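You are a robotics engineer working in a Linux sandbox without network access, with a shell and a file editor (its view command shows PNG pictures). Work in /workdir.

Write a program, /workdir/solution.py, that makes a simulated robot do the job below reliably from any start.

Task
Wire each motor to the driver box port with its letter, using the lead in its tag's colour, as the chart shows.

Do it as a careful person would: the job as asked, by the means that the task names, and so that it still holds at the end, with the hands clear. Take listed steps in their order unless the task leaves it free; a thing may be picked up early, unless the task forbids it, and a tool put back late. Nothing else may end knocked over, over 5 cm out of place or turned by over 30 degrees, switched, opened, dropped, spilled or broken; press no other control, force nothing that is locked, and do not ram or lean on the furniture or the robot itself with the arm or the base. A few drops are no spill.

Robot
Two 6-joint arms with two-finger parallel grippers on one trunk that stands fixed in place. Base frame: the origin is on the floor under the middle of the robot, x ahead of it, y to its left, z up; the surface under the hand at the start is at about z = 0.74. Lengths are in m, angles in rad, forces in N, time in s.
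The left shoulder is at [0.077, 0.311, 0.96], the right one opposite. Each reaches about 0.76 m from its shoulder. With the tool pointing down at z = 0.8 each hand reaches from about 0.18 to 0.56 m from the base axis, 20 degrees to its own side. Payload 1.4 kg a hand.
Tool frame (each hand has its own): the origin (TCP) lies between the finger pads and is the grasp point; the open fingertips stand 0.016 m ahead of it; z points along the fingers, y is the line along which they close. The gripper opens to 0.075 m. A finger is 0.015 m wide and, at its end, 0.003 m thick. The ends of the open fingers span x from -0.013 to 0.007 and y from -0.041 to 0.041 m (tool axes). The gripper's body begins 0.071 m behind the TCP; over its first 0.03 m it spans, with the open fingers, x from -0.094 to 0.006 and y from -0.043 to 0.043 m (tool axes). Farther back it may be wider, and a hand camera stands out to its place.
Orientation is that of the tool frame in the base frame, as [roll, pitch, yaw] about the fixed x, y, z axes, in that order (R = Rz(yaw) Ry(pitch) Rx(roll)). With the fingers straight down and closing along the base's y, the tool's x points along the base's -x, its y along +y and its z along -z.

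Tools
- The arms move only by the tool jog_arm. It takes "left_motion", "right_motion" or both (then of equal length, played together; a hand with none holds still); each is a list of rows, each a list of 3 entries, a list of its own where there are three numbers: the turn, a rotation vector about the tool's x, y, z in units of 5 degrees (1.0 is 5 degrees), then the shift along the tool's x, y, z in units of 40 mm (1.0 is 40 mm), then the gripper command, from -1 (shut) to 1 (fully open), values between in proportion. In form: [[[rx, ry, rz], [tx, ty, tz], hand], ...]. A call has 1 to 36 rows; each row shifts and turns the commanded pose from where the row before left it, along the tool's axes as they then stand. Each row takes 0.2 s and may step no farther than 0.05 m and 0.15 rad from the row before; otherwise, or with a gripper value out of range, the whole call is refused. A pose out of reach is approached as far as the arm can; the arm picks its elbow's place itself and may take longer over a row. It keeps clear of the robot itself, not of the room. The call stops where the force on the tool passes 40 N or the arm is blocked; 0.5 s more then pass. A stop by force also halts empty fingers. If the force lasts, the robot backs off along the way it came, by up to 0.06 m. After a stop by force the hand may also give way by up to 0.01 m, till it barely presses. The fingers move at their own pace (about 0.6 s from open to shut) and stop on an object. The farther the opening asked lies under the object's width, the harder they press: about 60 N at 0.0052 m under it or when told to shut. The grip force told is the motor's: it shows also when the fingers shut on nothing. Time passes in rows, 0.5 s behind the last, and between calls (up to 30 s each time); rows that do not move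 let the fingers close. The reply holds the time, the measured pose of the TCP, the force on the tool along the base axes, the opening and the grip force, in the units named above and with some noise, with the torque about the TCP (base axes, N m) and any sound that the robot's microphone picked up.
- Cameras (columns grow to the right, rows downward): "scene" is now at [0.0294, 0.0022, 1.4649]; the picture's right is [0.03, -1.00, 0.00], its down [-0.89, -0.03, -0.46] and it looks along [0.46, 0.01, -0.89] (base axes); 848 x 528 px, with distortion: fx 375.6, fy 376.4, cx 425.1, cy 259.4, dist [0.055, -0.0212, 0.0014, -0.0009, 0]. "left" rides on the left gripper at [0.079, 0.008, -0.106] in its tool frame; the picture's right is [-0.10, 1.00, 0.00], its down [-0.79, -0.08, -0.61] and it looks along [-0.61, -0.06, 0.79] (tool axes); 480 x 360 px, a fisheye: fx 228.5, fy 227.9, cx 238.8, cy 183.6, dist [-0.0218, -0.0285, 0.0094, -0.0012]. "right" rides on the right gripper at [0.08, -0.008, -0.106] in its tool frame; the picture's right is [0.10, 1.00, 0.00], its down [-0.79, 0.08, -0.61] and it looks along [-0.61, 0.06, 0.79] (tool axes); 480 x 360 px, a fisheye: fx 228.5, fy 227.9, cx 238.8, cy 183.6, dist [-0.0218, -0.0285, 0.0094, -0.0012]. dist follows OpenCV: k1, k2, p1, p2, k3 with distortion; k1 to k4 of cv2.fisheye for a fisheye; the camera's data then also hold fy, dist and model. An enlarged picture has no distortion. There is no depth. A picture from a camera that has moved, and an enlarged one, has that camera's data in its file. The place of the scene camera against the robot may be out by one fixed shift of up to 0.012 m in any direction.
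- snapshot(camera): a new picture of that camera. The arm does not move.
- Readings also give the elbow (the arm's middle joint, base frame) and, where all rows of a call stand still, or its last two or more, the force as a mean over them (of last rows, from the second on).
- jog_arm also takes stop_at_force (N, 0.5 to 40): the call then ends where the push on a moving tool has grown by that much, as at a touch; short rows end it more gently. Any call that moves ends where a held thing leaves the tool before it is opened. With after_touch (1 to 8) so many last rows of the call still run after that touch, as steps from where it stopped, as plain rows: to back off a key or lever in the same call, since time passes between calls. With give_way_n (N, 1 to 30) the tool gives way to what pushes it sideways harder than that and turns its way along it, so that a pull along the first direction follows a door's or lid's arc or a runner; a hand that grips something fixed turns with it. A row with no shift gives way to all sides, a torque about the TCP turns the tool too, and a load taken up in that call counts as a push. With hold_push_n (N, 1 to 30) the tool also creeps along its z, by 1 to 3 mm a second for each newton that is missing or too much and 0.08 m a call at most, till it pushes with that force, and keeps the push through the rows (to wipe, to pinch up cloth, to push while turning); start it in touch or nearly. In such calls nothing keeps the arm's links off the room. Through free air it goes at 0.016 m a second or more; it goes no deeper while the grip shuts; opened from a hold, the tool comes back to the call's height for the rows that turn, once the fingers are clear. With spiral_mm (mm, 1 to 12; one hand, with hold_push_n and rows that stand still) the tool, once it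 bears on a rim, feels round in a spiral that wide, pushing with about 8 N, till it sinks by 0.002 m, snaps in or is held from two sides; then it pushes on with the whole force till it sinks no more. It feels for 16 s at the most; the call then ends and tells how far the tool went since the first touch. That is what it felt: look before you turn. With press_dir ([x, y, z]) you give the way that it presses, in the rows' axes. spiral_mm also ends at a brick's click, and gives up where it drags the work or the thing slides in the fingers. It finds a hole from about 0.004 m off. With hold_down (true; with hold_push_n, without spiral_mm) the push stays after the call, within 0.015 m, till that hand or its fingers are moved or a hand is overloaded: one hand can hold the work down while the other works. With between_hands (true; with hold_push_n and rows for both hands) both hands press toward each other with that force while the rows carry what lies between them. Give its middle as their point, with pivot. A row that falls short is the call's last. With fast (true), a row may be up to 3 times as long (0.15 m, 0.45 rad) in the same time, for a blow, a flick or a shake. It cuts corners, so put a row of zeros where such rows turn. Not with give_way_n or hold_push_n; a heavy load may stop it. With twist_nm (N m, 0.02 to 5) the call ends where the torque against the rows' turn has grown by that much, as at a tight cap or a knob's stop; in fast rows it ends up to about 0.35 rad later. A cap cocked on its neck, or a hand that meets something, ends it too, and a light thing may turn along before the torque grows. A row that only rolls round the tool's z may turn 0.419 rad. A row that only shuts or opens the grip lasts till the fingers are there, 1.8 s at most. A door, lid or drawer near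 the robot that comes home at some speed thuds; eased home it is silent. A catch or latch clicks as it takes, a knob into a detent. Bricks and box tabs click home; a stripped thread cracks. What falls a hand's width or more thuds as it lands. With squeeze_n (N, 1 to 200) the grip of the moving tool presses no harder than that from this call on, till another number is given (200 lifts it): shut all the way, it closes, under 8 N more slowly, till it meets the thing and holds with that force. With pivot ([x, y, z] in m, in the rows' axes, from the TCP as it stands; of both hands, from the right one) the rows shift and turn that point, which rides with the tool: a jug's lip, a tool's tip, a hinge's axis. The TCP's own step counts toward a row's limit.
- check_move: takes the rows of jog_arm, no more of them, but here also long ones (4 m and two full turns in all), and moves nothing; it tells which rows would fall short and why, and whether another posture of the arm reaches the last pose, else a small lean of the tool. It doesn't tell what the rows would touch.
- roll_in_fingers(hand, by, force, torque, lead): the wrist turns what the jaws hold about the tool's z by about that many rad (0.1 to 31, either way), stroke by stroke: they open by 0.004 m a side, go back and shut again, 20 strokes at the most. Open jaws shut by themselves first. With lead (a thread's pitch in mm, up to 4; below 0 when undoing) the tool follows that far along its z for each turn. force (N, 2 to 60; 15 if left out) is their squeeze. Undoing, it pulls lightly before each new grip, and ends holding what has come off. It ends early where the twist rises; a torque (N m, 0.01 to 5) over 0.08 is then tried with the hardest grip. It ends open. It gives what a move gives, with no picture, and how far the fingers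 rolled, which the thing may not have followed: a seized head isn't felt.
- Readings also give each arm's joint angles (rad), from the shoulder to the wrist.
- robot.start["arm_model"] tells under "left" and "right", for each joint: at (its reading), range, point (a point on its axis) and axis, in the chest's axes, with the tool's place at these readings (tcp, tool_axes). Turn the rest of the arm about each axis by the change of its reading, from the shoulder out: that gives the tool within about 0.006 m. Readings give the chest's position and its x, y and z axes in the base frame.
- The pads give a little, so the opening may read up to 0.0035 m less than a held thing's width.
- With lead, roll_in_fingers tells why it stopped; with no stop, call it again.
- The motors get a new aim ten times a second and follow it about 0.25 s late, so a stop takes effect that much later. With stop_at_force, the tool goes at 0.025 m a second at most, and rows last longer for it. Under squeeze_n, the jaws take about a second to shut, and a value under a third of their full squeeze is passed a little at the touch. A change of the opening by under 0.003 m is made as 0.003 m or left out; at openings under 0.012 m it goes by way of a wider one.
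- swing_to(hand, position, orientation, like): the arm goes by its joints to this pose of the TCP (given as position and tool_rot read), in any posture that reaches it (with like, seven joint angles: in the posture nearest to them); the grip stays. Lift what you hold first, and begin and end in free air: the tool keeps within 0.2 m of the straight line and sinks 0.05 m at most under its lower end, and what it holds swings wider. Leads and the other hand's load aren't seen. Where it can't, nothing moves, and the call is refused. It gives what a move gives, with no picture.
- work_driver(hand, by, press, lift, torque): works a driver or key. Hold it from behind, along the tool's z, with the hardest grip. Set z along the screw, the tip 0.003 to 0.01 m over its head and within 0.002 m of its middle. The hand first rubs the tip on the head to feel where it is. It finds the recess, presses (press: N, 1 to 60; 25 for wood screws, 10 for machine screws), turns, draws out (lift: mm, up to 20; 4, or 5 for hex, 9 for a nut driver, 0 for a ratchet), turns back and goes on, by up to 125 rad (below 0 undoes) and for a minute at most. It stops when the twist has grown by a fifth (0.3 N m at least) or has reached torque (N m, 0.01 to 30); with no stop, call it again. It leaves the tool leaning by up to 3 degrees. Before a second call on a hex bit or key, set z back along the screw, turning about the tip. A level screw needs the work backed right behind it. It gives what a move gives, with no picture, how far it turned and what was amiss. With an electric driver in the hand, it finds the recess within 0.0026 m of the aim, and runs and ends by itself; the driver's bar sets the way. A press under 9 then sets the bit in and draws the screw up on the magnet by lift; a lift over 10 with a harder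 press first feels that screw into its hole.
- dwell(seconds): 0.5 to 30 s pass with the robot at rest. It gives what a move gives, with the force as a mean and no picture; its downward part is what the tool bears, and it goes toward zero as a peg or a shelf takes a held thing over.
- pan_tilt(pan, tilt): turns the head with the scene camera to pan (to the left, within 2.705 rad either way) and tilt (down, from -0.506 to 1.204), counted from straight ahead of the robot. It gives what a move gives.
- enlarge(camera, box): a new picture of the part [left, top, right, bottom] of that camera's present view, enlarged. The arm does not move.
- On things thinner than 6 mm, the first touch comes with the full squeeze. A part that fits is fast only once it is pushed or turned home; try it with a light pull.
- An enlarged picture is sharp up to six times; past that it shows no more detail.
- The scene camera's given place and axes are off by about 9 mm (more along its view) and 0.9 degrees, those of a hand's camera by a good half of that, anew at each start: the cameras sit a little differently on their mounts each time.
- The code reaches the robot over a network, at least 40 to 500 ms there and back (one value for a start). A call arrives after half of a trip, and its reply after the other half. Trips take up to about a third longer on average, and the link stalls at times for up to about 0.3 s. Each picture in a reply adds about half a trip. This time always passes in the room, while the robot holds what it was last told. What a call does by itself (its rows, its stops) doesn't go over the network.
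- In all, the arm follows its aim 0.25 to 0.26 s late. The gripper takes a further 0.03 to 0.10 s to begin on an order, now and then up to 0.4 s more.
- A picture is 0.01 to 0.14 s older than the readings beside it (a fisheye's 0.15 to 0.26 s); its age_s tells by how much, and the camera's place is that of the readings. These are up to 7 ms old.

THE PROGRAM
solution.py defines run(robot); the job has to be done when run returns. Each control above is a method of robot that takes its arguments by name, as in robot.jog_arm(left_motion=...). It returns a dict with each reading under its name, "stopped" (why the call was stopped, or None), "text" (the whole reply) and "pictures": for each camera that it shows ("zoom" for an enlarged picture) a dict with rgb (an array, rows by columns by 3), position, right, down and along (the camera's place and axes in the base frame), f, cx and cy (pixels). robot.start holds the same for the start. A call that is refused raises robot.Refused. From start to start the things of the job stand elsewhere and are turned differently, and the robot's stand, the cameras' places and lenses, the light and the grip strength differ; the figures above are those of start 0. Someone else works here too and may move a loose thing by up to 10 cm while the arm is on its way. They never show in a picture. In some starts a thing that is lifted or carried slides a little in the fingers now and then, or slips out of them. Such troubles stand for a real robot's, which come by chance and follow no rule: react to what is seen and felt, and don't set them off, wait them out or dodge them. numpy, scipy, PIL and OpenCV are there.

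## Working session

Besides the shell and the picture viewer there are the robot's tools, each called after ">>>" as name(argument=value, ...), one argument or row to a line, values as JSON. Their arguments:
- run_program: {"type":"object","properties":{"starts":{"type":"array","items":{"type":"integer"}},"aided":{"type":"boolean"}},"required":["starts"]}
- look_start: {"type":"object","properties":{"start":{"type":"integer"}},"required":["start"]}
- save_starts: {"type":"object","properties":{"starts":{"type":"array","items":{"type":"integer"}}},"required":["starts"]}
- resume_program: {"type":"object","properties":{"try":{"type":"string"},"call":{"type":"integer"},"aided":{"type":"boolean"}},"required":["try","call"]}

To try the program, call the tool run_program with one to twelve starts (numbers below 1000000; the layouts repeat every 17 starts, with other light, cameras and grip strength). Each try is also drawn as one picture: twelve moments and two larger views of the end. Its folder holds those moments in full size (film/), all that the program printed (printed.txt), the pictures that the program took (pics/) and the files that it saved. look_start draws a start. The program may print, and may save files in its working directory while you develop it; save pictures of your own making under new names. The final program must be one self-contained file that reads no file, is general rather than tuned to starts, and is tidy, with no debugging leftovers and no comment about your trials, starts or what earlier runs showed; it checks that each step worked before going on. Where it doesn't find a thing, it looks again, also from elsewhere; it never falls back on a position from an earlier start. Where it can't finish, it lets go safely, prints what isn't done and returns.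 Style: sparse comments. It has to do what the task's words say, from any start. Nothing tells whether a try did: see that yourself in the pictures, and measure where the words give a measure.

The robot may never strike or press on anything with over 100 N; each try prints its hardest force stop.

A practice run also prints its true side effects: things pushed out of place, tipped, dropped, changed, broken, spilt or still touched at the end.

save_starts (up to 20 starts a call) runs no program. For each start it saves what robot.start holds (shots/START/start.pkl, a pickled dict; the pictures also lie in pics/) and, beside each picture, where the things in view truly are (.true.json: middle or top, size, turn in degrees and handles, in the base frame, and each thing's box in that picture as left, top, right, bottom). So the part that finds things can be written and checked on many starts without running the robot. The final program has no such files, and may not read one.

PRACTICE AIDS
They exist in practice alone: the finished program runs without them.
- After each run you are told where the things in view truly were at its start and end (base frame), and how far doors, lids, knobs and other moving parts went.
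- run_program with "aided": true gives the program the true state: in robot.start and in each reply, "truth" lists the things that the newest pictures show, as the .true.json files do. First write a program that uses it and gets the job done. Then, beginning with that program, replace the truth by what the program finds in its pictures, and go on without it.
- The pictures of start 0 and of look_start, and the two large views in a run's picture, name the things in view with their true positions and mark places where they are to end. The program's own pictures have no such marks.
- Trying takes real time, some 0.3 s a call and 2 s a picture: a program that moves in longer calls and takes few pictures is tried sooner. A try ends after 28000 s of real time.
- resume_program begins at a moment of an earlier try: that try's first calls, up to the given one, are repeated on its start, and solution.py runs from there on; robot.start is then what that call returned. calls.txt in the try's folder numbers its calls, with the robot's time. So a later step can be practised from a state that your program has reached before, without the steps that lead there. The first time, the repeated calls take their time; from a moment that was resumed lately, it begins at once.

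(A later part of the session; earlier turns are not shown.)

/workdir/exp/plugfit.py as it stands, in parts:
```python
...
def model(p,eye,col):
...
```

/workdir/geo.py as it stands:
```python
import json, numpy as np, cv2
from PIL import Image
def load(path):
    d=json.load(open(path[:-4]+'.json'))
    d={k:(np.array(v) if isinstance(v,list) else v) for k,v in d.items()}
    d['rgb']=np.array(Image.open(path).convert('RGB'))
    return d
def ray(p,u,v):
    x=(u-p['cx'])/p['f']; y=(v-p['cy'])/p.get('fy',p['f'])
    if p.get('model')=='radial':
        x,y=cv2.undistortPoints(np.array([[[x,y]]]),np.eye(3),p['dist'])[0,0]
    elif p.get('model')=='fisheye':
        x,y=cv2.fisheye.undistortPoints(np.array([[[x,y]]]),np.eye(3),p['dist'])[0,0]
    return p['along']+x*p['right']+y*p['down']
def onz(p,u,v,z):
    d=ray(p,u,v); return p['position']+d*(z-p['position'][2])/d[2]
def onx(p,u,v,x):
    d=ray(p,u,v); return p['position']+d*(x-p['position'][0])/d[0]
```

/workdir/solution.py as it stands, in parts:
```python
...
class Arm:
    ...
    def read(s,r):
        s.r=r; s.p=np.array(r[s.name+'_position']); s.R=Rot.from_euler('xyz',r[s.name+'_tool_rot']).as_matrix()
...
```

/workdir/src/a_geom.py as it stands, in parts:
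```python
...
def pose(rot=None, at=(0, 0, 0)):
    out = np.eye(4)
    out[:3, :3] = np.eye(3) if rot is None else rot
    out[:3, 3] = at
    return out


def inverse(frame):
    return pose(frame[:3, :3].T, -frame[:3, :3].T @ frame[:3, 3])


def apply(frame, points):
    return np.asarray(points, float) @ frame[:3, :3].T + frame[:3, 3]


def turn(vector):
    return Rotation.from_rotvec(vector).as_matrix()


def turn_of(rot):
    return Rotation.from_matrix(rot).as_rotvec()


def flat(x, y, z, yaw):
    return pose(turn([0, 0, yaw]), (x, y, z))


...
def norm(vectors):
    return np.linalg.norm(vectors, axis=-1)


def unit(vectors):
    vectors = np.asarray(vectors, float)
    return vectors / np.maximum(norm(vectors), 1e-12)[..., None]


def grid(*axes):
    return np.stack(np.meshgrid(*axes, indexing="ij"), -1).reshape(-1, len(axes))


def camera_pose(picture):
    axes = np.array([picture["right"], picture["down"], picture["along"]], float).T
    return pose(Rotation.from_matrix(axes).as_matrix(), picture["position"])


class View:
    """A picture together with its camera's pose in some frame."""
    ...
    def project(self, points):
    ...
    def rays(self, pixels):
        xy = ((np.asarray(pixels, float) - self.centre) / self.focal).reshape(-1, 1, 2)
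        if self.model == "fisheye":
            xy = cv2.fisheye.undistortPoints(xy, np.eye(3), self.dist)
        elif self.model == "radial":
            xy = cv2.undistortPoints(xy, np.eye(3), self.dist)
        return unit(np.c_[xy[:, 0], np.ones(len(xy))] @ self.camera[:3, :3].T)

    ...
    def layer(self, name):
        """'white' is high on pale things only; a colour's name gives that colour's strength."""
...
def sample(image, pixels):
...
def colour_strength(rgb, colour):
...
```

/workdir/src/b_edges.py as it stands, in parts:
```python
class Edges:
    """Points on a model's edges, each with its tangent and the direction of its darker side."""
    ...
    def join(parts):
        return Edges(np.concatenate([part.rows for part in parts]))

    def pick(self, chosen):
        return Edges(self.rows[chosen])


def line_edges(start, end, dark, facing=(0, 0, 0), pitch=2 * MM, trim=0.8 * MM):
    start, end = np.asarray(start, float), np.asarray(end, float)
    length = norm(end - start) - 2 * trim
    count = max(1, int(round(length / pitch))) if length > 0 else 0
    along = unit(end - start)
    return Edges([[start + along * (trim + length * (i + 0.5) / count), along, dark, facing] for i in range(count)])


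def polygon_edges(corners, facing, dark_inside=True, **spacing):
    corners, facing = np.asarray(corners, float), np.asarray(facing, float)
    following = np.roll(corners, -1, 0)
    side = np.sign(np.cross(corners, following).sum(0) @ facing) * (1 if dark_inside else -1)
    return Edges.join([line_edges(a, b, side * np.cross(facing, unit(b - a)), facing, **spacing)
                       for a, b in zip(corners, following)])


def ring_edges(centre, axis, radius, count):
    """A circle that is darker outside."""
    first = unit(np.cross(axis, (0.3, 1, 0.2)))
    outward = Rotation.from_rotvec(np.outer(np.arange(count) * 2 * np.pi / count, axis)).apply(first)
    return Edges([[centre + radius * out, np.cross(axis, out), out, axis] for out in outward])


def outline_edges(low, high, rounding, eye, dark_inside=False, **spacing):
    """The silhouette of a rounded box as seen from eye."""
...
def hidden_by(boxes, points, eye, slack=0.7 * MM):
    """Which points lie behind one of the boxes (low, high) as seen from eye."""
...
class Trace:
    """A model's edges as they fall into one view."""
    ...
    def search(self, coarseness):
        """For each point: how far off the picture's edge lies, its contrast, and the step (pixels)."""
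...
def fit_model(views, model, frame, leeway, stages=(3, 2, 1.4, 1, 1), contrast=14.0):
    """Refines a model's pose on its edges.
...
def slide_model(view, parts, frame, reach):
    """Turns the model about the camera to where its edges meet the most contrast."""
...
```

View /workdir/tmp/a.png

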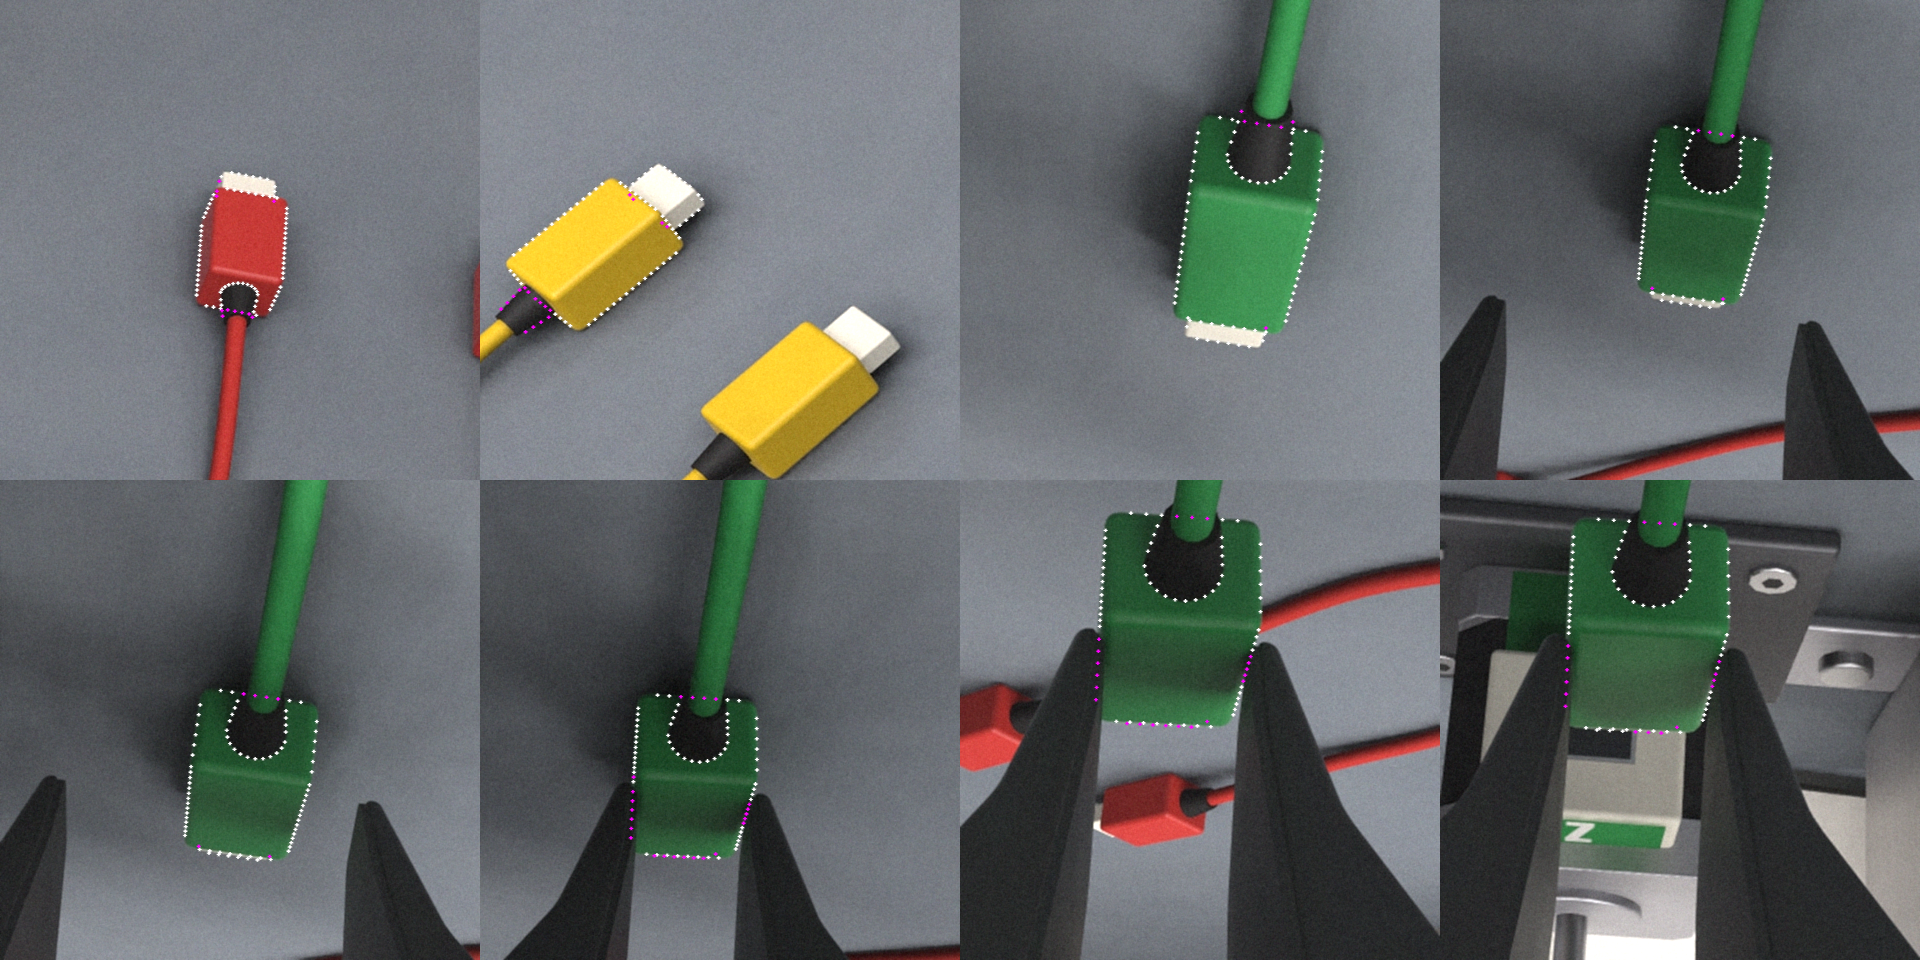

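```bash
cd /workdir
cat > exp/fingerfit.py <<'EOF'
import sys; sys.path.insert(0,'/workdir')
import geo, pickle, glob
for f in ('0_head','a_geom','b_edges'): exec(open(f'/workdir/src/{f}.py').read())
from PIL import Image
from scipy.optimize import least_squares
np.set_printoptions(precision=2,suppress=True,linewidth=200)
d=pickle.load(open('shots/7/start.pkl','rb'))
tool=pose(Rotation.from_euler('xyz',d['right_tool_rot']).as_matrix(),d['right_position'])
cam=inverse(tool)@camera_pose(d['pictures']['right'])
D='runs/005_start7/pics/'
W=[0.075,0.0399,0.016]
V=[View(geo.load(D+n+'_zoom.png'),cam.copy()) for n in ('057','060','063')]
tips=[]
for v in V:
    g=cv2.GaussianBlur(v.rgb.max(2),(0,0),1); m=cv2.morphologyEx((g<58).astype('u1'),cv2.MORPH_OPEN,np.ones((3,3),'u1'))
    v.m=m
clicks=[((50,180),(391,208)),((129,183),(313,199)),((122,121),(284,135))]
def res(x):
    out=[]
    for v,w,c in zip(V,W,clicks):
        v.camera[:3,3]=cam[:3,3]+x[:3]*MM
        out+=list((v.project([[0.0055,-w/2-x[3]*MM,0.0147],[0.0055,w/2+x[3]*MM,0.0147]])-c).ravel())
    return out
r=least_squares(res,np.zeros(4)); print(r.x,r.fun); res(r.x)
def back(v,uv):
    ray=v.rays([uv])[0]; n=np.array([1,0,0.035]); t=(0.0065-n@v.eye)/(n@ray); return v.eye+t*ray
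for v,w in zip(V,W):
    print('w',w)
    for row in range(110,480,30):
        xs=np.nonzero(np.diff(v.m[row].astype(int)))[0]+0.5
        print(row,[ (back(v,(x,row))*1000-np.array([0,np.sign(back(v,(x,row))[1])*w*500,0]))[1:] for x in xs][:5])
v=View(geo.load(D+'059_right.png'),V[0].camera)
for uv in ((113,270),(125,235),(342,266),(333,232),(120,295),(345,300),(193,272),(262,276)): print(uv,back(v,uv)*1000)
EOF
python3 exp/fingerfit.py | sed 's/array//g'
```

```text
[-5.06  5.08  3.62  0.31] [-0.89 -0.55 -0.65  0.6   1.15 -0.04  0.25 -0.39 -0.11  0.16  0.17  0.02]
w 0.075
110 [([-15.06,  67.9 ]), ([-12.03,  68.64]), ([-8.04, 69.62]), ([ 2.93, 72.3 ]), ([10.64, 74.19])]
140 [([-9.21, 48.26]), ([-5.85, 48.98]), ([31.45, 57.  ])]
170 [([26.14, 37.54])]
200 [([-3.29,  4.43]), ([2.87, 5.47])]
230 [([ 6.41, -5.41]), ([11.37, -4.66]), ([12.48, -4.49]), ([-3.61,  4.45]), ([3.98, 5.6 ])]
260 [([ 15.03, -14.14]), ([-6.82, -6.89]), ([ 5.41, -5.23])]
290 [([  9.79, -23.54]), ([ 10.11, -23.5 ]), ([ 10.6 , -23.44]), ([ 10.92, -23.4 ]), ([ 11.72, -23.3 ])]
320 [([ 10.05, -31.15]), ([-10.43, -25.09])]
350 [([ 11.  , -37.83]), ([-11.66, -32.56])]
380 [([ 11.84, -43.81]), ([-12.92, -39.22])]
410 [([ 12.61, -49.2 ]), ([-13.9 , -45.17])]
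440 [([ 13.3 , -54.07]), ([-14.63, -50.52])]
470 [([ 13.92, -58.5 ]), ([-15.44, -55.37])]
w 0.0399
110 [([ 8.23, 66.59]), ([19.31, 69.26]), ([44.23, 75.27])]
140 [([ 7.47, 45.88]), ([ 9.94, 46.4 ]), ([47.49, 54.36])]
170 [([13.08, 22.4 ]), ([14.22, 22.62]), ([42.38, 35.39]), ([44.32, 35.75])]
200 [([-3.53,  5.95]), ([1.09, 6.72]), ([-0.09, 13.2 ]), ([ 2.86, 13.69])]
230 [([-7.19, -5.99]), ([-6.46, -5.88]), ([ 2.64, -4.52]), ([-2.59,  0.67]), ([5.  , 1.81])]
260 [([-18.16, -17.27]), ([  3.46, -14.36]), ([ -4.15, -10.01]), ([ 6.66, -8.55])]
290 [([-11.15, -24.83]), ([  4.17, -22.96]), ([ -5.15, -19.25]), ([  9.05, -17.52])]
320 [([  4.65, -30.58]), ([ -5.86, -27.34]), ([ 11.89, -25.39])]
350 [([  5.07, -37.34]), ([ -6.48, -34.52]), ([ 14.59, -32.42])]
380 [([  5.45, -43.4 ]), ([ -7.04, -40.91]), ([ 17.19, -38.72])]
410 [([  5.79, -48.84]), ([ -7.54, -46.66])]
440 [([  6.1 , -53.77]), ([ -8.  , -51.84])]
470 [([  6.26, -58.25]), ([ -8.41, -56.54])]
w 0.016
110 []
140 [([-3.26,  9.53]), ([ 0.24, 10.12]), ([ 0.02, 12.8 ]), ([ 3.  , 13.31])]
170 [([-4.25,  3.67]), ([0.43, 4.43]), ([-0.54,  6.85]), ([4.02, 7.58])]
200 [([-5.17, -1.77]), ([ 0.7 , -0.87]), ([-1.07,  1.31]), ([4.87, 2.22])]
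230 [([-5.94, -6.82]), ([ 0.86, -5.83]), ([-1.47, -3.84]), ([ 5.76, -2.79])]
260 [([ -6.75, -11.56]), ([  0.93, -10.49]), ([-1.76, -8.65]), ([ 6.59, -7.49])]
290 [([ -7.98, -16.05]), ([  1.07, -14.86]), ([ -2.03, -13.15]), ([  7.29, -11.92])]
320 [([  1.21, -18.96]), ([ -2.2 , -17.37]), ([  8.64, -16.01])]
350 [([  1.34, -22.82]), ([ -2.44, -21.36]), ([ 10.07, -19.85])]
380 [([  1.39, -26.48]), ([ -2.66, -25.11]), ([ 11.6 , -23.47])]
410 [([  1.36, -29.94]), ([ -2.8 , -28.65]), ([ 12.97, -26.92])]
440 [([  1.4 , -33.21]), ([ -2.86, -31.98])]
470 [([  1.37, -36.32]), ([ -2.91, -35.15])]
(113, 270) [  8.93 -40.1  -69.31]
(125, 235) [  8.34 -40.86 -52.57]
(342, 266) [  8.65  43.43 -61.39]
(333, 232) [  8.01  44.9  -43.07]
(120, 295) [  9.24 -34.54 -78.27]
(345, 300) [  9.17  40.37 -76.42]
(193, 272) [  8.77 -11.8  -64.82]
(262, 276) [  8.77  11.37 -64.74]
```

```bash
cd /workdir; cat > src/c_models.py <<'EOF'
COLOURS = ("red", "yellow", "green", "blue")

# Rig frame: the origin is on the table under the middle of the box's front, x points into the box.
PORT_Y = np.array([57, 19, -19, -57]) * MM
MOTOR_Y = np.array([220, 142, -142, -220]) * MM
SOCKET_Z = 35 * MM
BOX = np.array([(0, -85, 0), (80, 85, 74.2)]) * MM
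SOCKET_BLOCK = np.array([(-0.2, -14, 23.6), (13, 14, 47.6)]) * MM
MOTOR_BODY = np.array([(12.6, -21, 0), (54, 21, 56)]) * MM
MOTOR_PLATE = np.array([(-0.3, -36, 0), (59.5, 36, 3.5)]) * MM
MOTOR_SHAFT = np.array([(30, -3, 56), (36, 3, 80)]) * MM
FRONT = np.array([-1.0, 0.0, 0.0])

# Outlines of the letters, in hundredths of their height.
GLYPHS = {
    "X": [(-25, 100), (-6, 100), (-1, 65), (4, 100), (24, 100), (15, 53), (26, 0), (6, 0), (-1, 38), (-8, 0),
          (-27, 0), (-17, 53)],
    "Y": [(-26, 100), (-7, 100), (-1, 65), (5, 100), (25, 100), (8, 32), (8, 0), (-10, 0), (-10, 32)],
    "Z": [(-21, 100), (21, 100), (21, 84), (-3, 18), (20, 18), (20, 0), (-23, 0), (-23, 18), (-1, 82), (-21, 82)],
    "E": [(-21, 100), (20, 100), (20, 82), (-1, 82), (-1, 61), (19, 61), (19, 42), (-1, 42), (-1, 19), (21, 19),
          (21, 0), (-21, 0)],
}

# Plug frame: the origin is the middle of the body, x points along the nose.
PLUG_BODY = np.array([(-13, -8, -6.5), (13, 8, 6.5)]) * MM
PLUG_NOSE = np.array([(13, -5.8, -2.65), (21, 5.8, 2.65)]) * MM
CABLE_RADIUS = 2 * MM

# Tool frame: the corner of the fingers that comes lowest when the tool leans forward.
APEX = np.array([6, 0, 15]) * MM
FULL_OPENING = 0.075


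def at_y(box, y):
    return box + (0, y, 0)


RIG_SOLIDS = np.array([BOX] + [at_y(part, y) for y in MOTOR_Y for part in (SOCKET_BLOCK, MOTOR_BODY, MOTOR_SHAFT)])


def upright_rectangle(x, y, z, half_width, half_height):
    return [(x, y + a * half_width, z + b * half_height) for a, b in ((-1, -1), (1, -1), (1, 1), (-1, 1))]


def level_rectangle(near, far, y, half_width, z):
    return [(near, y - half_width, z), (far, y - half_width, z), (far, y + half_width, z), (near, y + half_width, z)]


def vent_slots():
    return [level_rectangle(40.1 * MM, 70.65 * MM, (59.4 - 8.85 * i) * MM, 1.9 * MM, BOX[1, 2]) for i in range(14)]


def top_letter(letter, y):
    return [((5.5 + 0.217 * v) * MM, y - 0.217 * u * MM, BOX[1, 2]) for u, v in GLYPHS[letter]]


class RigModel:
    """The edges of the driver box and the four motors; letters are those over the ports, once known."""

    def __init__(self, letters=""):
        parts = [polygon_edges(slot, UP, pitch=8 * MM) for slot in vent_slots()]
        for y in PORT_Y:
            parts.append(polygon_edges(upright_rectangle(0, y, SOCKET_Z - 0.1 * MM, 6.5 * MM, 3.6 * MM), FRONT))
        for y, letter in zip(PORT_Y, letters):
            front = [(0, y - 0.19 * u * MM, (49.2 + 0.193 * v) * MM) for u, v in GLYPHS[letter]]
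            parts += [polygon_edges(front, FRONT, pitch=2.5 * MM), polygon_edges(top_letter(letter, y), UP, pitch=4 * MM)]
        for y in MOTOR_Y:
            hole = upright_rectangle(-0.25 * MM, y, SOCKET_Z + 0.1 * MM, 6.5 * MM, 3.6 * MM)
            tag = level_rectangle(1.05 * MM, 11.8 * MM, y, 11.9 * MM, 47.7 * MM)
            parts += [polygon_edges(hole, FRONT), polygon_edges(tag, UP, pitch=3 * MM)]
            for x, side in itertools.product((8.7 * MM, 50.8 * MM), (-1, 1)):
                parts.append(ring_edges(np.array([x, y + side * 27.05 * MM, 4.5 * MM]), UP, 3.8 * MM, 8))
        self.fixed = Edges.join(parts)

    def __call__(self, eye):
        parts = [self.fixed, outline_edges(*BOX, 2 * MM, eye, pitch=8 * MM)]
        for y in MOTOR_Y:
            parts.append(outline_edges(*at_y(SOCKET_BLOCK, y), 0.8 * MM, eye, pitch=2.5 * MM))
            parts.append(outline_edges(*at_y(MOTOR_PLATE, y), 0.5 * MM, eye, dark_inside=True, pitch=6 * MM))
        edges = Edges.join(parts)
        return [(edges.pick(~hidden_by(RIG_SOLIDS, edges.points, eye, 1.1 * MM)), "white")]


class PlugModel:
    def __init__(self, colour, nose=True):
        self.colour, self.nose = colour, nose

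    def __call__(self, eye):
        spacing = dict(pitch=1.2 * MM, trim=0.3 * MM)
        body = outline_edges(*PLUG_BODY, 1.4 * MM, eye, **spacing)
        root, tail = np.array([-13 * MM, 0, 0]), np.array([-21 * MM, 0, 0])
        tail_end = np.array([(-40, -3.2, -3.2), (-13.5, 3.2, 3.2)]) * MM
        parts = [body.pick(~hidden_by([tail_end], body.points, eye, 0))]
        if unit(eye - root) @ FRONT > 0.35:
            ring = ring_edges(root, FRONT, 3.95 * MM, 24)
            ring = ring.pick(ring.dark @ unit(eye * (0, 1, 1)) > 0)
            ring.dark *= -1
            side = unit(np.cross(FRONT, eye))
            flanks = Edges.join([line_edges(root + s * side * 3.95 * MM, tail + s * side * 2.9 * MM, -s * side, **spacing)
                                 for s in (-1, 1)])
            behind = flanks.points + (flanks.points - eye) * ((root[0] - flanks.points[:, :1]) / (flanks.points - eye)[:, :1])
            parts += [ring, flanks.pick(np.all(np.abs(behind[:, 1:]) < PLUG_BODY[1, 1:] - MM, 1))]
        layers = [(Edges.join(parts), self.colour)]
        if self.nose:
            nose = outline_edges(*PLUG_NOSE, 0.2 * MM, eye, **spacing)
            layers.append((nose.pick(~hidden_by([PLUG_BODY], nose.points, eye, -0.4 * MM)), "white"))
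        return layers


def finger_edges(opening):
    parts = []
    for side in (-1, 1):
        def point(x, out, z):
            return np.array([x * MM, side * (opening / 2 + out * MM), z * MM])
        parts.append(line_edges(point(6, 2.85, 13), point(6.9, 6.75, -10), (0, -side, 0), pitch=MM))
        parts.append(line_edges(point(5.5, 0.3, 14.8), point(5.5, 2, 14.8), (0, 0, -1), pitch=0.15 * MM, trim=0))
        parts.append(line_edges(point(-9, 0, 13.3), point(-34, 0, -14.5), (0, side, 0), pitch=2 * MM))
    return Edges.join(parts)


def hand_hulls(opening):
    """Convex pieces that together enclose the fingers and the gripper's body, in the tool frame."""
    tip = [(7, 0, 16), (7, 3, 16), (-8, 0, 16), (-8, 3, 16), (7, 0, -14), (7, 8, -14), (-35, 0, -14), (-35, 8, -14)]
    base = tip[4:] + [(9, 0, -71), (9, 24, -71), (9, 26, -45), (-75, 0, -50), (-100, 0, -71), (-100, 24, -71)]
    hulls = [(np.array(part) * MM + (0, opening / 2, 0)) * (1, side, 1) for part in (tip, base) for side in (-1, 1)]
    return hulls + [grid((-0.1, 0.012), (-0.05, 0.05), (-0.11, -0.066))]


def block(view, hull, margin):
    """Marks the part of the view that a convex body covers."""
    pairs = np.array(list(itertools.combinations(hull, 2)))
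    points = np.concatenate([pairs[:, 0] + share * (pairs[:, 1] - pairs[:, 0]) for share in (0, 0.33, 0.67, 1)])
    outline = cv2.convexHull(np.clip(view.project(points), -5000, 5000).astype(np.int32))
    cv2.fillConvexPoly(view.blocked, outline, 1.0)
    width = 2 * margin * view.focal[0] / norm(np.mean(hull, 0) - view.eye) + 2
    cv2.polylines(view.blocked, [outline], True, 1.0, int(round(width)))


def corners(box):
    return grid(*np.transpose(box))
EOF
cat > src/d_scene.py <<'EOF'
def pixel_box(view, points, margin=0):
    pixels = view.project(points)
    low = np.clip(pixels.min(0) - margin, 0, view.size - 12)
    high = np.clip(pixels.max(0) + margin, low + 12, view.size)
    return [int(round(value)) for value in (*low, *high)]


def top_view(view, image, frame, xs, ys, z):
    """The picture as it would lie on a level plane of frame; rows run along x, columns along y."""
    points = apply(frame, grid(xs, ys, [z]))
    return sample(image, view.project(points).reshape(len(xs), len(ys), 2))


def box_candidates(view, table_z):
    """Places where the picture looks like the lid of the driver box, best first."""
    cell = 2 * MM
    fine = np.ones((320, 680), np.float32)
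    for shape in vent_slots() + [top_letter("X", y) for y in PORT_Y]:
        cv2.fillPoly(fine, [np.round((np.array(shape)[:, 1::-1] - BOX[0, 1::-1]) / cell * 8).astype(np.int32)], 0.0)
    lid = cv2.GaussianBlur(cv2.resize(fine, (85, 40), interpolation=cv2.INTER_AREA), (0, 0), 1.1)[1:-1, 1:-1]
    xs, ys = np.arange(0.2, 0.9, cell), np.arange(-0.6, 0.6, cell)
    found = []
    for yaw in np.radians(np.arange(-30, 31, 3)):
        frame = flat(0, 0, table_z, yaw)
        match = cv2.matchTemplate(top_view(view, view.layer("grey"), frame, xs, ys, BOX[1, 2]), lid, cv2.TM_CCOEFF_NORMED)
        row, column = np.unravel_index(np.argmax(match), match.shape)
        shift = (xs[row] - 1.5 * cell, ys[column] - 1.5 * cell - BOX[0, 1], 0)
        found.append((float(match[row, column]), frame @ pose(at=shift)))
    return [frame for _, frame in sorted(found, key=lambda item: -item[0])]


def letter_scores(views, rig, near, height, y, z):
    """How much a letter that lies flat on the rig looks like each known one (either way of contrast)."""
    middle = apply(rig, (near + height / 2, y, z))
    view = min(views, key=lambda v: norm(v.project(middle) - v.size / 2))
    us, vs = np.linspace(-0.48, 0.48, 41), np.linspace(-0.09, 1.09, 50)
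    patch = top_view(view, view.rgb, rig, near + height * vs, y - height * us, z)
    ground = np.median(patch[8:-8, [1, 2, 3, -4, -3, -2]].reshape(-1, 3), 0)
    ink = norm(patch - ground).astype(np.float32)
    scores = {}
    for letter, outline in GLYPHS.items():
        glyph = np.zeros((42, 31), np.float32)
        cv2.fillPoly(glyph, [np.round((np.array(outline) * 0.415 + (15, 0)) * 16).astype(np.int32)], 1.0, shift=4)
        scores[letter] = float(cv2.matchTemplate(ink, cv2.GaussianBlur(glyph, (0, 0), 1.3), cv2.TM_CCOEFF_NORMED).max())
    return scores, ground


def best_order(scores, names):
    return max(itertools.permutations(names), key=lambda order: sum(row[name] for row, name in zip(scores, order)))


def read_labels(views, rig):
    """The ports' letters, and the letter and colour of each motor's tag, from left to right."""
    ports = [letter_scores(views, rig, 5.5 * MM, 21.7 * MM, y, BOX[1, 2])[0] for y in PORT_Y]
    tags = [letter_scores(views, rig, 1.7 * MM, 9.5 * MM, y, 47.7 * MM) for y in MOTOR_Y]
    tints = [{colour: colour_strength(ground, colour) / ground.max() for colour in COLOURS} for _, ground in tags]
    return best_order(ports, GLYPHS), best_order([scores for scores, _ in tags], GLYPHS), best_order(tints, COLOURS)
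EOF
cat > exp/lib.py <<'EOF'
import sys; sys.path.insert(0,'/workdir')
import geo, pickle, glob, time, json
for f in sorted(glob.glob('/workdir/src/*.py')): exec(compile(open(f).read(),f,'exec'))
from PIL import Image
np.set_printoptions(precision=4,suppress=True,linewidth=200)
def overlay(view,model,frame,gain=1.3,scale=1):
    im=cv2.resize(np.clip(view.rgb*gain+view.blocked[...,None]*[0,0,40],0,255).astype('u1'),None,fx=scale,fy=scale,interpolation=cv2.INTER_CUBIC)
    for e,l in model(apply(inverse(frame),view.eye)):
        if not len(e.rows): continue
        t=Trace(view,frame,e,l)
        if not len(t.points): continue
        off,st,step=t.search(1)
        for p,o,s,k in zip(t.pixels,off,st,step): cv2.circle(im,tuple(np.round(((p+0.5)*scale-0.5)*16).astype(int)),18,(0,255,255) if abs(o/k)<1.5 and s>7 else (255,0,255),-1,cv2.LINE_AA,4)
    return im
def tile(ims,out,cols=4):
    h=max(i.shape[0] for i in ims); w=max(i.shape[1] for i in ims); rows=(len(ims)+cols-1)//cols
    W=np.zeros((h*rows,w*cols,3),'u1')
    for k,i in enumerate(ims): W[(k//cols)*h:(k//cols)*h+i.shape[0],(k%cols)*w:(k%cols)*w+i.shape[1]]=i
    Image.fromarray(W).save(out)
def eul(T): return np.degrees(Rotation.from_matrix(T[:3,:3]).as_euler('xyz')).round(2)
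EOF
cat > exp/t1.py <<'EOF'
exec(open('/workdir/exp/lib.py').read())
for s in (3,5,6,7,15,16,0,8,9,10,14):
    v=View(geo.load(f'shots/{s}/pics/000_scene.png')); t=time.time()
    c=box_candidates(v,0.74)[0]
    f=fit_model([v],RigModel('YXEZ'),c,[.01,.01,.02,.02,.02,.03],stages=(1.5,1,1,1))
    print(s,c[:3,3],eul(c),f.frame[:3,3],eul(f.frame),round(f.share,2),f.support,round(time.time()-t,2))
d='runs/005_start7/pics/'
V=[View(geo.load(d+n+'_zoom.png')) for n in ['009','010','011','012','013','014']]
v=View(geo.load(d+'000_scene.png')); c=box_candidates(v,0.74)[0]
for po in (0,0.5,1):
    PIXEL_ORIGIN=po
    V=[View(geo.load(d+n+'_zoom.png')) for n in ['009','010','011','012','013','014']]; v=View(geo.load(d+'000_scene.png'))
    f=fit_model([v],RigModel('YXEZ'),c,[.01,.01,.02,.02,.02,.03],stages=(1.5,1,1,1))
    g=fit_model(V,RigModel('YXEZ'),f.frame,[.01,.01,.02,.02,.02,.03])
    print(po,f.frame[:3,3],eul(f.frame),g.frame[:3,3],eul(g.frame),g.share,v.project(f.frame[:3,3])-v.project(g.frame[:3,3]))
    P=pickle.load(open('tmp/poses.pkl','rb'))
    for grp,a,zs in (('A','019',['020','021','022']),('B','027',['028','029','030']),('C','035',['036','037','038'])):
        v=View(geo.load(d+a+'_right.png')); Z=[View(geo.load(d+n+'_zoom.png')) for n in zs]
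        T=pose(*P[grp]); T[:3,3]=v.eye+(T[:3,3]-v.eye)*0.95
        g1=fit_model(Z,RigModel('YXEZ'),T,[.01,.01,.02,.02,.02,.03]); f1=fit_model([v],RigModel('YXEZ'),g1.frame,[.01,.01,.02,.02,.02,.03],stages=(1,1,1))
        q=np.array([0,-0.057 if grp=='A' else -0.142,0.035])
        print('  ',grp,apply(g1.frame,q),eul(g1.frame),round(g1.share,2),apply(f1.frame,q),eul(f1.frame),round(f1.share,2),v.project(apply(f1.frame,q))-v.project(apply(g1.frame,q)))
print(read_labels(V,g.frame))
for y in MOTOR_Y: print(letter_scores(V,g.frame,1.7*MM,9.5*MM,y,47.7*MM))
for y in PORT_Y: print(letter_scores(V,g.frame,5.5*MM,21.7*MM,y,BOX[1,2]))
EOF
python3 exp/t1.py
```

```text
3 [ 0.507 -0.094  0.74 ] [0. 0. 0.] [ 0.5146 -0.0938  0.7305] [ 0.3   0.64 -0.18] 0.83 854 0.6
5 [0.515 0.008 0.74 ] [0. 0. 0.] [0.5124 0.0091 0.7426] [0.52 0.58 0.02] 0.83 850 0.52
6 [ 0.499 -0.004  0.74 ] [0. 0. 0.] [ 0.4925 -0.0041  0.7487] [-0.03  0.49  0.35] 0.76 777 0.53
7 [0.509 0.008 0.74 ] [0. 0. 0.] [0.4915 0.0088 0.7619] [0.23 1.26 0.09] 0.8 817 0.64
15 [ 0.495 -0.002  0.74 ] [0. 0. 0.] [ 0.4827 -0.003   0.7551] [-0.17  1.38  0.34] 0.83 841 0.58
16 [ 0.459 -0.048  0.74 ] [0. 0. 0.] [ 0.4526 -0.0464  0.7497] [ 0.66  0.76 -0.27] 0.83 846 0.56
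0 [0.457 0.004 0.74 ] [0. 0. 0.] [0.4601 0.0049 0.7365] [0.88 0.83 0.47] 0.79 808 0.68
8 [0.453 0.12  0.74 ] [0. 0. 0.] [0.4578 0.122  0.7342] [0.88 0.83 1.05] 0.8 821 0.58
9 [0.507 0.096 0.74 ] [0. 0. 0.] [0.5073 0.0973 0.7388] [-0.11  0.83 -0.83] 0.77 795 0.61
10 [ 0.477 -0.094  0.74 ] [0. 0. 0.] [ 0.4664 -0.093   0.7544] [0.07 0.32 0.54] 0.78 797 0.55
14 [0.483 0.008 0.74 ] [0. 0. 0.] [0.4794 0.0085 0.7446] [ 1.03  0.54 -0.06] 0.8 814 0.54
0 [0.4923 0.0098 0.7625] [0.25 1.2  0.1 ] [0.4925 0.0091 0.7614] [0.26 0.4  0.1 ] 0.9355251921434671 [-0.3611 -0.1765]
   A [ 0.5082 -0.0715  0.7667] [-1.49  3.18 -0.5 ] 0.63 [ 0.5069 -0.0721  0.7666] [-1.62  3.93 -0.73] 0.64 [-0.6792 -0.6931]
   B [ 0.5045 -0.1541  0.7699] [-0.74  3.82 -0.79] 0.7 [ 0.504  -0.1546  0.7696] [-0.84  4.12 -0.83] 0.61 [-0.5313 -0.6089]
   C [ 0.5046 -0.1545  0.772 ] [-0.46  3.77 -0.83] 0.56 [ 0.5046 -0.1551  0.7716] [-0.61  3.83 -0.93] 0.48 [-0.5011 -0.5095]
0.5 [0.4915 0.0088 0.7619] [0.23 1.26 0.09] [0.4924 0.0089 0.7614] [0.26 0.41 0.1 ] 0.9355251921434671 [0.0645 0.2578]
   A [ 0.5081 -0.0714  0.7668] [-1.46  3.18 -0.49] 0.64 [ 0.5072 -0.0716  0.767 ] [-1.54  3.69 -0.58] 0.64 [-0.2996 -0.2653]
   B [ 0.5045 -0.154   0.77  ] [-0.72  3.78 -0.76] 0.69 [ 0.5043 -0.1542  0.7699] [-0.72  3.97 -0.7 ] 0.61 [-0.1745 -0.2499]
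   C [ 0.5046 -0.1544  0.772 ] [-0.43  3.75 -0.81] 0.56 [ 0.5047 -0.1545  0.7719] [-0.46  3.78 -0.82] 0.48 [-0.1185 -0.1201]
1 [0.4906 0.0077 0.7613] [0.21 1.32 0.08] [0.4923 0.0088 0.7613] [0.26 0.42 0.1 ] 0.9343003412969283 [0.4904 0.6932]
   A [ 0.5087 -0.0712  0.7667] [-1.29  2.2  -0.24] 0.61 [ 0.5075 -0.0712  0.7674] [-1.45  3.42 -0.43] 0.64 [-0.0543  0.0828]
   B [ 0.5046 -0.1539  0.7701] [-0.69  3.74 -0.72] 0.69 [ 0.5046 -0.1537  0.7702] [-0.6   3.83 -0.58] 0.62 [0.185  0.1103]
   C [ 0.5046 -0.1542  0.7721] [-0.4   3.72 -0.79] 0.56 [ 0.5047 -0.1539  0.7721] [-0.3   3.72 -0.71] 0.48 [0.2604 0.2647]
(('Y', 'X', 'E', 'Z'), ('X', 'Y', 'Z', 'E'), ('red', 'yellow', 'green', 'blue'))
({'X': 0.9459285736083984, 'Y': 0.6620764136314392, 'Z': 0.6989736557006836, 'E': 0.701611340045929}, array([155.1113,  47.75  ,  43.7578], dtype=float32))
({'X': 0.6642048954963684, 'Y': 0.9517934918403625, 'Z': 0.6609284281730652, 'E': 0.6509843468666077}, array([187.874 , 153.5889,  34.4375], dtype=float32))
({'X': 0.6865136027336121, 'Y': 0.6573157906532288, 'Z': 0.940306544303894, 'E': 0.7139871120452881}, array([ 46.0352, 115.4634,  62.9053], dtype=float32))
({'X': 0.7130592465400696, 'Y': 0.6748179197311401, 'Z': 0.7173311114311218, 'E': 0.9199507832527161}, array([ 43.355,  80.5  , 146.77 ], dtype=float32))
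({'X': 0.6517235040664673, 'Y': 0.9596011638641357, 'Z': 0.6319302916526794, 'E': 0.6269203424453735}, array([171.0913, 168.0557, 168.0527], dtype=float32))
({'X': 0.9453414082527161, 'Y': 0.6341245770454407, 'Z': 0.6797307729721069, 'E': 0.6710588932037354}, array([171.9043, 169.0723, 169.0273], dtype=float32))
({'X': 0.6803120374679565, 'Y': 0.6416298747062683, 'Z': 0.7124900817871094, 'E': 0.9445754289627075}, array([169.937 , 167.0752, 167.1133], dtype=float32))
({'X': 0.6660847663879395, 'Y': 0.630328893661499, 'Z': 0.9476473927497864, 'E': 0.6957758665084839}, array([168.6304, 165.6562, 166.0386], dtype=float32))
```

```bash
cd /workdir; cat > src/e_hand.py <<'EOF'
JOINTS = [0, 1, 3, 4, 5, 6]
DOWNWARD = np.diag([-1.0, 1.0, -1.0])


def leaning(yaw, lean):
    """The tool pointing down and forward by lean, with its camera behind it."""
    return turn([0, 0, yaw]) @ turn([0, -lean, 0]) @ DOWNWARD


def between(start, end, share):
    rot = start[:3, :3] @ turn(share * turn_of(start[:3, :3].T @ end[:3, :3]))
    return pose(rot, start[:3, 3] + share * (end[:3, 3] - start[:3, 3]))


def gap(start, end):
    return norm(end[:3, 3] - start[:3, 3]), norm(turn_of(start[:3, :3].T @ end[:3, :3]))


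class Arm:
    def __init__(self, start, side):
        model = start["arm_model"][side]
        chest = pose(np.array(start["chest axes"]).T, start["chest position"])
        self.home = np.array(model["at"])[JOINTS]
        self.limits = np.array(model["range"])[JOINTS]
        self.points = apply(chest, np.array(model["point"])[JOINTS])
        self.axes = unit(np.array(model["axis"])[JOINTS] @ chest[:3, :3].T)
        self.tool = chest @ pose(turn(turn_of(np.array(model["tool_axes"]).T)), model["tcp"])

    def forward(self, angles):
        frame, points, axes = np.eye(4), [], []
        for point, axis, rot in zip(self.points, self.axes, turn(self.axes * (angles - self.home)[:, None])):
            points.append(apply(frame, point))
            axes.append(frame[:3, :3] @ axis)
            frame = frame @ pose(rot, point - rot @ point)
        return frame @ self.tool, np.array(points), np.array(axes)

    def solve(self, target, angles=None):
        """Joint angles for a tool pose, or None where it is out of reach."""
        if angles is None:
            toward = target[:2, 3] - self.points[0, :2]
            swing = np.arctan2(toward[1], toward[0]) * self.axes[0, 2]
            angles = np.array([swing, 0.6, 1.8, 0.4, 1.57, 0.0])
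        for _ in range(25):
            frame, points, axes = self.forward(angles)
            miss = np.r_[target[:3, 3] - frame[:3, 3], 0.3 * turn_of(target[:3, :3] @ frame[:3, :3].T)]
            if norm(miss) < 2e-5:
                return angles
            jacobian = np.r_[np.cross(axes, frame[:3, 3] - points).T, 0.3 * axes.T]
            change = jacobian.T @ np.linalg.solve(jacobian @ jacobian.T + 1e-5 * np.eye(6), miss)
            angles = np.clip(angles + change * min(1.0, 0.6 / np.abs(change).max()), *self.limits.T)
        return None

    def ease(self, target):
        """How far (rad) the pose keeps from the joints' ends and a stretched elbow; below 0 out of reach."""
        angles = self.solve(target)
        if angles is None:
            return -1.0
        room = np.minimum(angles - self.limits[:, 0], self.limits[:, 1] - angles)
        return float(min(3 * room.min(), angles[2] - 0.35))


class Hand:
    """One arm. Poses given to it are true ones; its readings are off by offset and skew."""

    def __init__(self, robot, side):
        self.robot, self.side = robot, side
        self.sign = 1 if side == "left" else -1
        self.arm = Arm(robot.start, side)
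        self.read(robot.start)
        self.aim = self.sensed.copy()
        self.order = min(self.opening, FULL_OPENING)
        self.camera = inverse(self.sensed) @ camera_pose(robot.start["pictures"][side])
        self.offset, self.skew = np.zeros(3), np.eye(3)
        self.wide = View(robot.start["pictures"][side], self.camera)

    def read(self, reply):
        self.reply = reply
        rot = Rotation.from_euler("xyz", reply[self.side + "_tool_rot"]).as_matrix()
        self.sensed = pose(rot, reply[self.side + "_position"])
        self.opening = reply[self.side + "_gripper_width"]
        self.force = np.array(reply.get(self.side + "_mean force", reply[self.side + "_contact_force"]))

    @property
    def tool(self):
        return pose(self.sensed[:3, :3] @ self.skew, self.sensed[:3, 3] + self.offset)

    def as_read(self, tool):
        return pose(tool[:3, :3] @ self.skew.T, tool[:3, 3] - self.offset)

    def learn(self, tool):
        """Takes in the tool's true pose as a picture showed it."""
        self.skew = self.sensed[:3, :3].T @ tool[:3, :3]
        self.offset = tool[:3, 3] - self.sensed[:3, 3]

    def jog(self, aims, rest=0, **options):
        """Plays one row for each aim; returns why it was stopped, or None."""
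        aims = list(aims) + [aims[-1] if len(aims) else self.aim] * rest
        grip = float(np.clip(2 * self.order / FULL_OPENING - 1, -1, 1))
        for first in range(0, len(aims), 36):
            rows = []
            for aim in aims[first:first + 36]:
                step = inverse(self.aim) @ aim
                rows.append([(turn_of(step[:3, :3]) / np.radians(5)).tolist(), (step[:3, 3] / 0.04).tolist(), grip])
                self.aim = aim
            self.read(self.robot.jog_arm(**{self.side + "_motion": rows}, **options))
            if self.reply["stopped"]:
                self.aim = self.sensed.copy()
                return self.reply["stopped"]
        return None

    def move(self, *tools, speed=0.2, **options):
        """Goes through true tool poses on straight lines, starting and ending gently."""
        stops = [self.aim] + [self.as_read(tool) for tool in tools]
        lengths = [max(shift / (0.2 * speed), angle / min(0.14, 0.8 * speed), 1e-6)
                   for shift, angle in itertools.starmap(gap, zip(stops, stops[1:]))]
        marks = np.r_[0, np.cumsum(lengths)]
        count = int(np.ceil(marks[-1] + (1.5 if marks[-1] > 1 else 0)))
        pace = np.minimum(np.minimum(np.arange(count), np.arange(count)[::-1]) * 0.4 + 0.45, 1)
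        aims = []
        for mark in np.cumsum(pace) / pace.sum() * marks[-1]:
            leg = min(np.searchsorted(marks, mark), len(lengths)) - 1
            aims.append(between(stops[leg], stops[leg + 1], (mark - marks[leg]) / lengths[leg]))
        return self.jog(aims, **options)

    def set_opening(self, opening):
        self.order = opening
        return self.jog([self.aim])

    def view(self, picture):
        view = View(picture, self.camera)
        for hull in hand_hulls(self.opening):
            block(view, hull, 0.8 * MM)
        return view

    def look(self):
        self.wide = self.view(self.robot.snapshot(camera=self.side)["pictures"][self.side])
        return self.wide

    def look_closely(self, point, half_width):
        """An enlarged view around a point of the tool frame."""
        self.wide.camera = self.camera
        middle = np.clip(self.wide.project(point), 60, self.wide.size - 60)
        half = np.clip(half_width * self.wide.focal[0] / norm(point - self.wide.eye), 30, 120)
        box = np.r_[np.maximum(middle - half, 0), np.minimum(middle + half, self.wide.size)]
        return self.view(self.robot.enlarge(camera=self.side, box=[int(v) for v in box])["pictures"]["zoom"])

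    def find_fingers(self):
        """Corrects the camera's place on the tool from where it sees the fingertips."""
        view = self.look_closely(APEX, self.opening / 2 + 0.022)
        view.blocked[:] = 0
        parts = [(finger_edges(self.opening), "grey")]
        frame = slide_model(view, parts, np.eye(4), 14 * MM)
        frame = pose(at=apply(frame, APEX) - APEX)
        fit = fit_model([view], lambda eye: parts, frame, [0.01] * 3 + [0.002] * 3, stages=(4, 3, 2, 1.4, 1, 1))
        if fit.share > 0.7:
            self.camera = inverse(fit.frame) @ self.camera
        return fit.share > 0.7
EOF
cat > build.sh <<'EOF'
#!/bin/bash
# build.sh [extra files]: concatenates src (+extras) into solution.py
cd /workdir
python3 - "$@" <<'PY'
import sys,glob
parts=[open(f).read().strip('\n') for f in sorted(glob.glob('src/*.py'))+sys.argv[1:]]
open('solution.py','w').write('\n\n\n'.join(parts)+'\n')
PY
python3 -m py_compile solution.py
EOF
chmod +x build.sh
cat > exp/e2.py <<'EOF'
import pickle
np.set_printoptions(precision=1,suppress=True,linewidth=200)
def run(robot):
    H={s:Hand(robot,s) for s in ('left','right')}
    for h in H.values(): h.move(pose(leaning(0,0.3),(0.2,h.sign*0.55,1.0)))
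    v=View(robot.snapshot(camera='scene')['pictures']['scene'])
    rig=box_candidates(v,0.74)[0]; model=RigModel('YXEZ')
    log=[]
    for h,y in ((H['right'],MOTOR_Y[2]),(H['left'],PORT_Y[1])):
        h.order=0.04
        R=leaning(0,np.radians(35))
        h.move(pose(R,(0.35,h.sign*0.3,0.82)))
        c0=h.camera.copy(); ok=h.find_fingers(); print('fingers',ok,(h.camera[:3,3]-c0[:3,3])*1000)
        goal=pose(R,apply(rig,(-0.06,y,0.046)))
        h.move(goal)
        def meas(first=False):
            T=inverse(h.tool)@rig
            if first:
                w=h.look(); e=model(apply(inverse(T),w.eye))[0][0]
                T=slide_model(w,[(e.pick(abs(e.points[:,1]-y)<0.1),'white')],T,0.025)
                T=fit_model([w],model,T,[.01,.01,.01,.05,.05,.05]).frame
            z=h.look_closely(apply(T,(0,y,0.03)),0.06)
            f=fit_model([z],model,T,[.01,.01,.01,.05,.05,.05]); h.learn(rig@inverse(f.frame))
            q=h.arm.solve(h.sensed); qc=h.arm.solve(h.aim)
            print('cmd',(h.aim[:3,3]-goal[:3,3])*1000,'read',(h.sensed[:3,3]-goal[:3,3])*1000,'off',h.offset*1000,'skew',np.degrees(turn_of(h.skew)),'dq',(qc-q)*1000,'%.2f'%f.share)
            log.append((h.side,h.aim,h.sensed,h.tool,q,qc))
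        meas(True)
        for d in [(0,2,0)]*3+[(0,-2,0)]*4+[(0,0,2)]*3+[(0,0,-2)]*4+[(3,0,0)]*5+[(-3,0,0)]*3:
            h.jog([pose(at=np.array(d)*MM)@h.aim]); meas()
        h.move(pose(R,(0.35,h.sign*0.3,0.82)))
    pickle.dump(log,open('log.pkl','wb'))
EOF
./build.sh exp/e2.py
```

```text
(no output)
```

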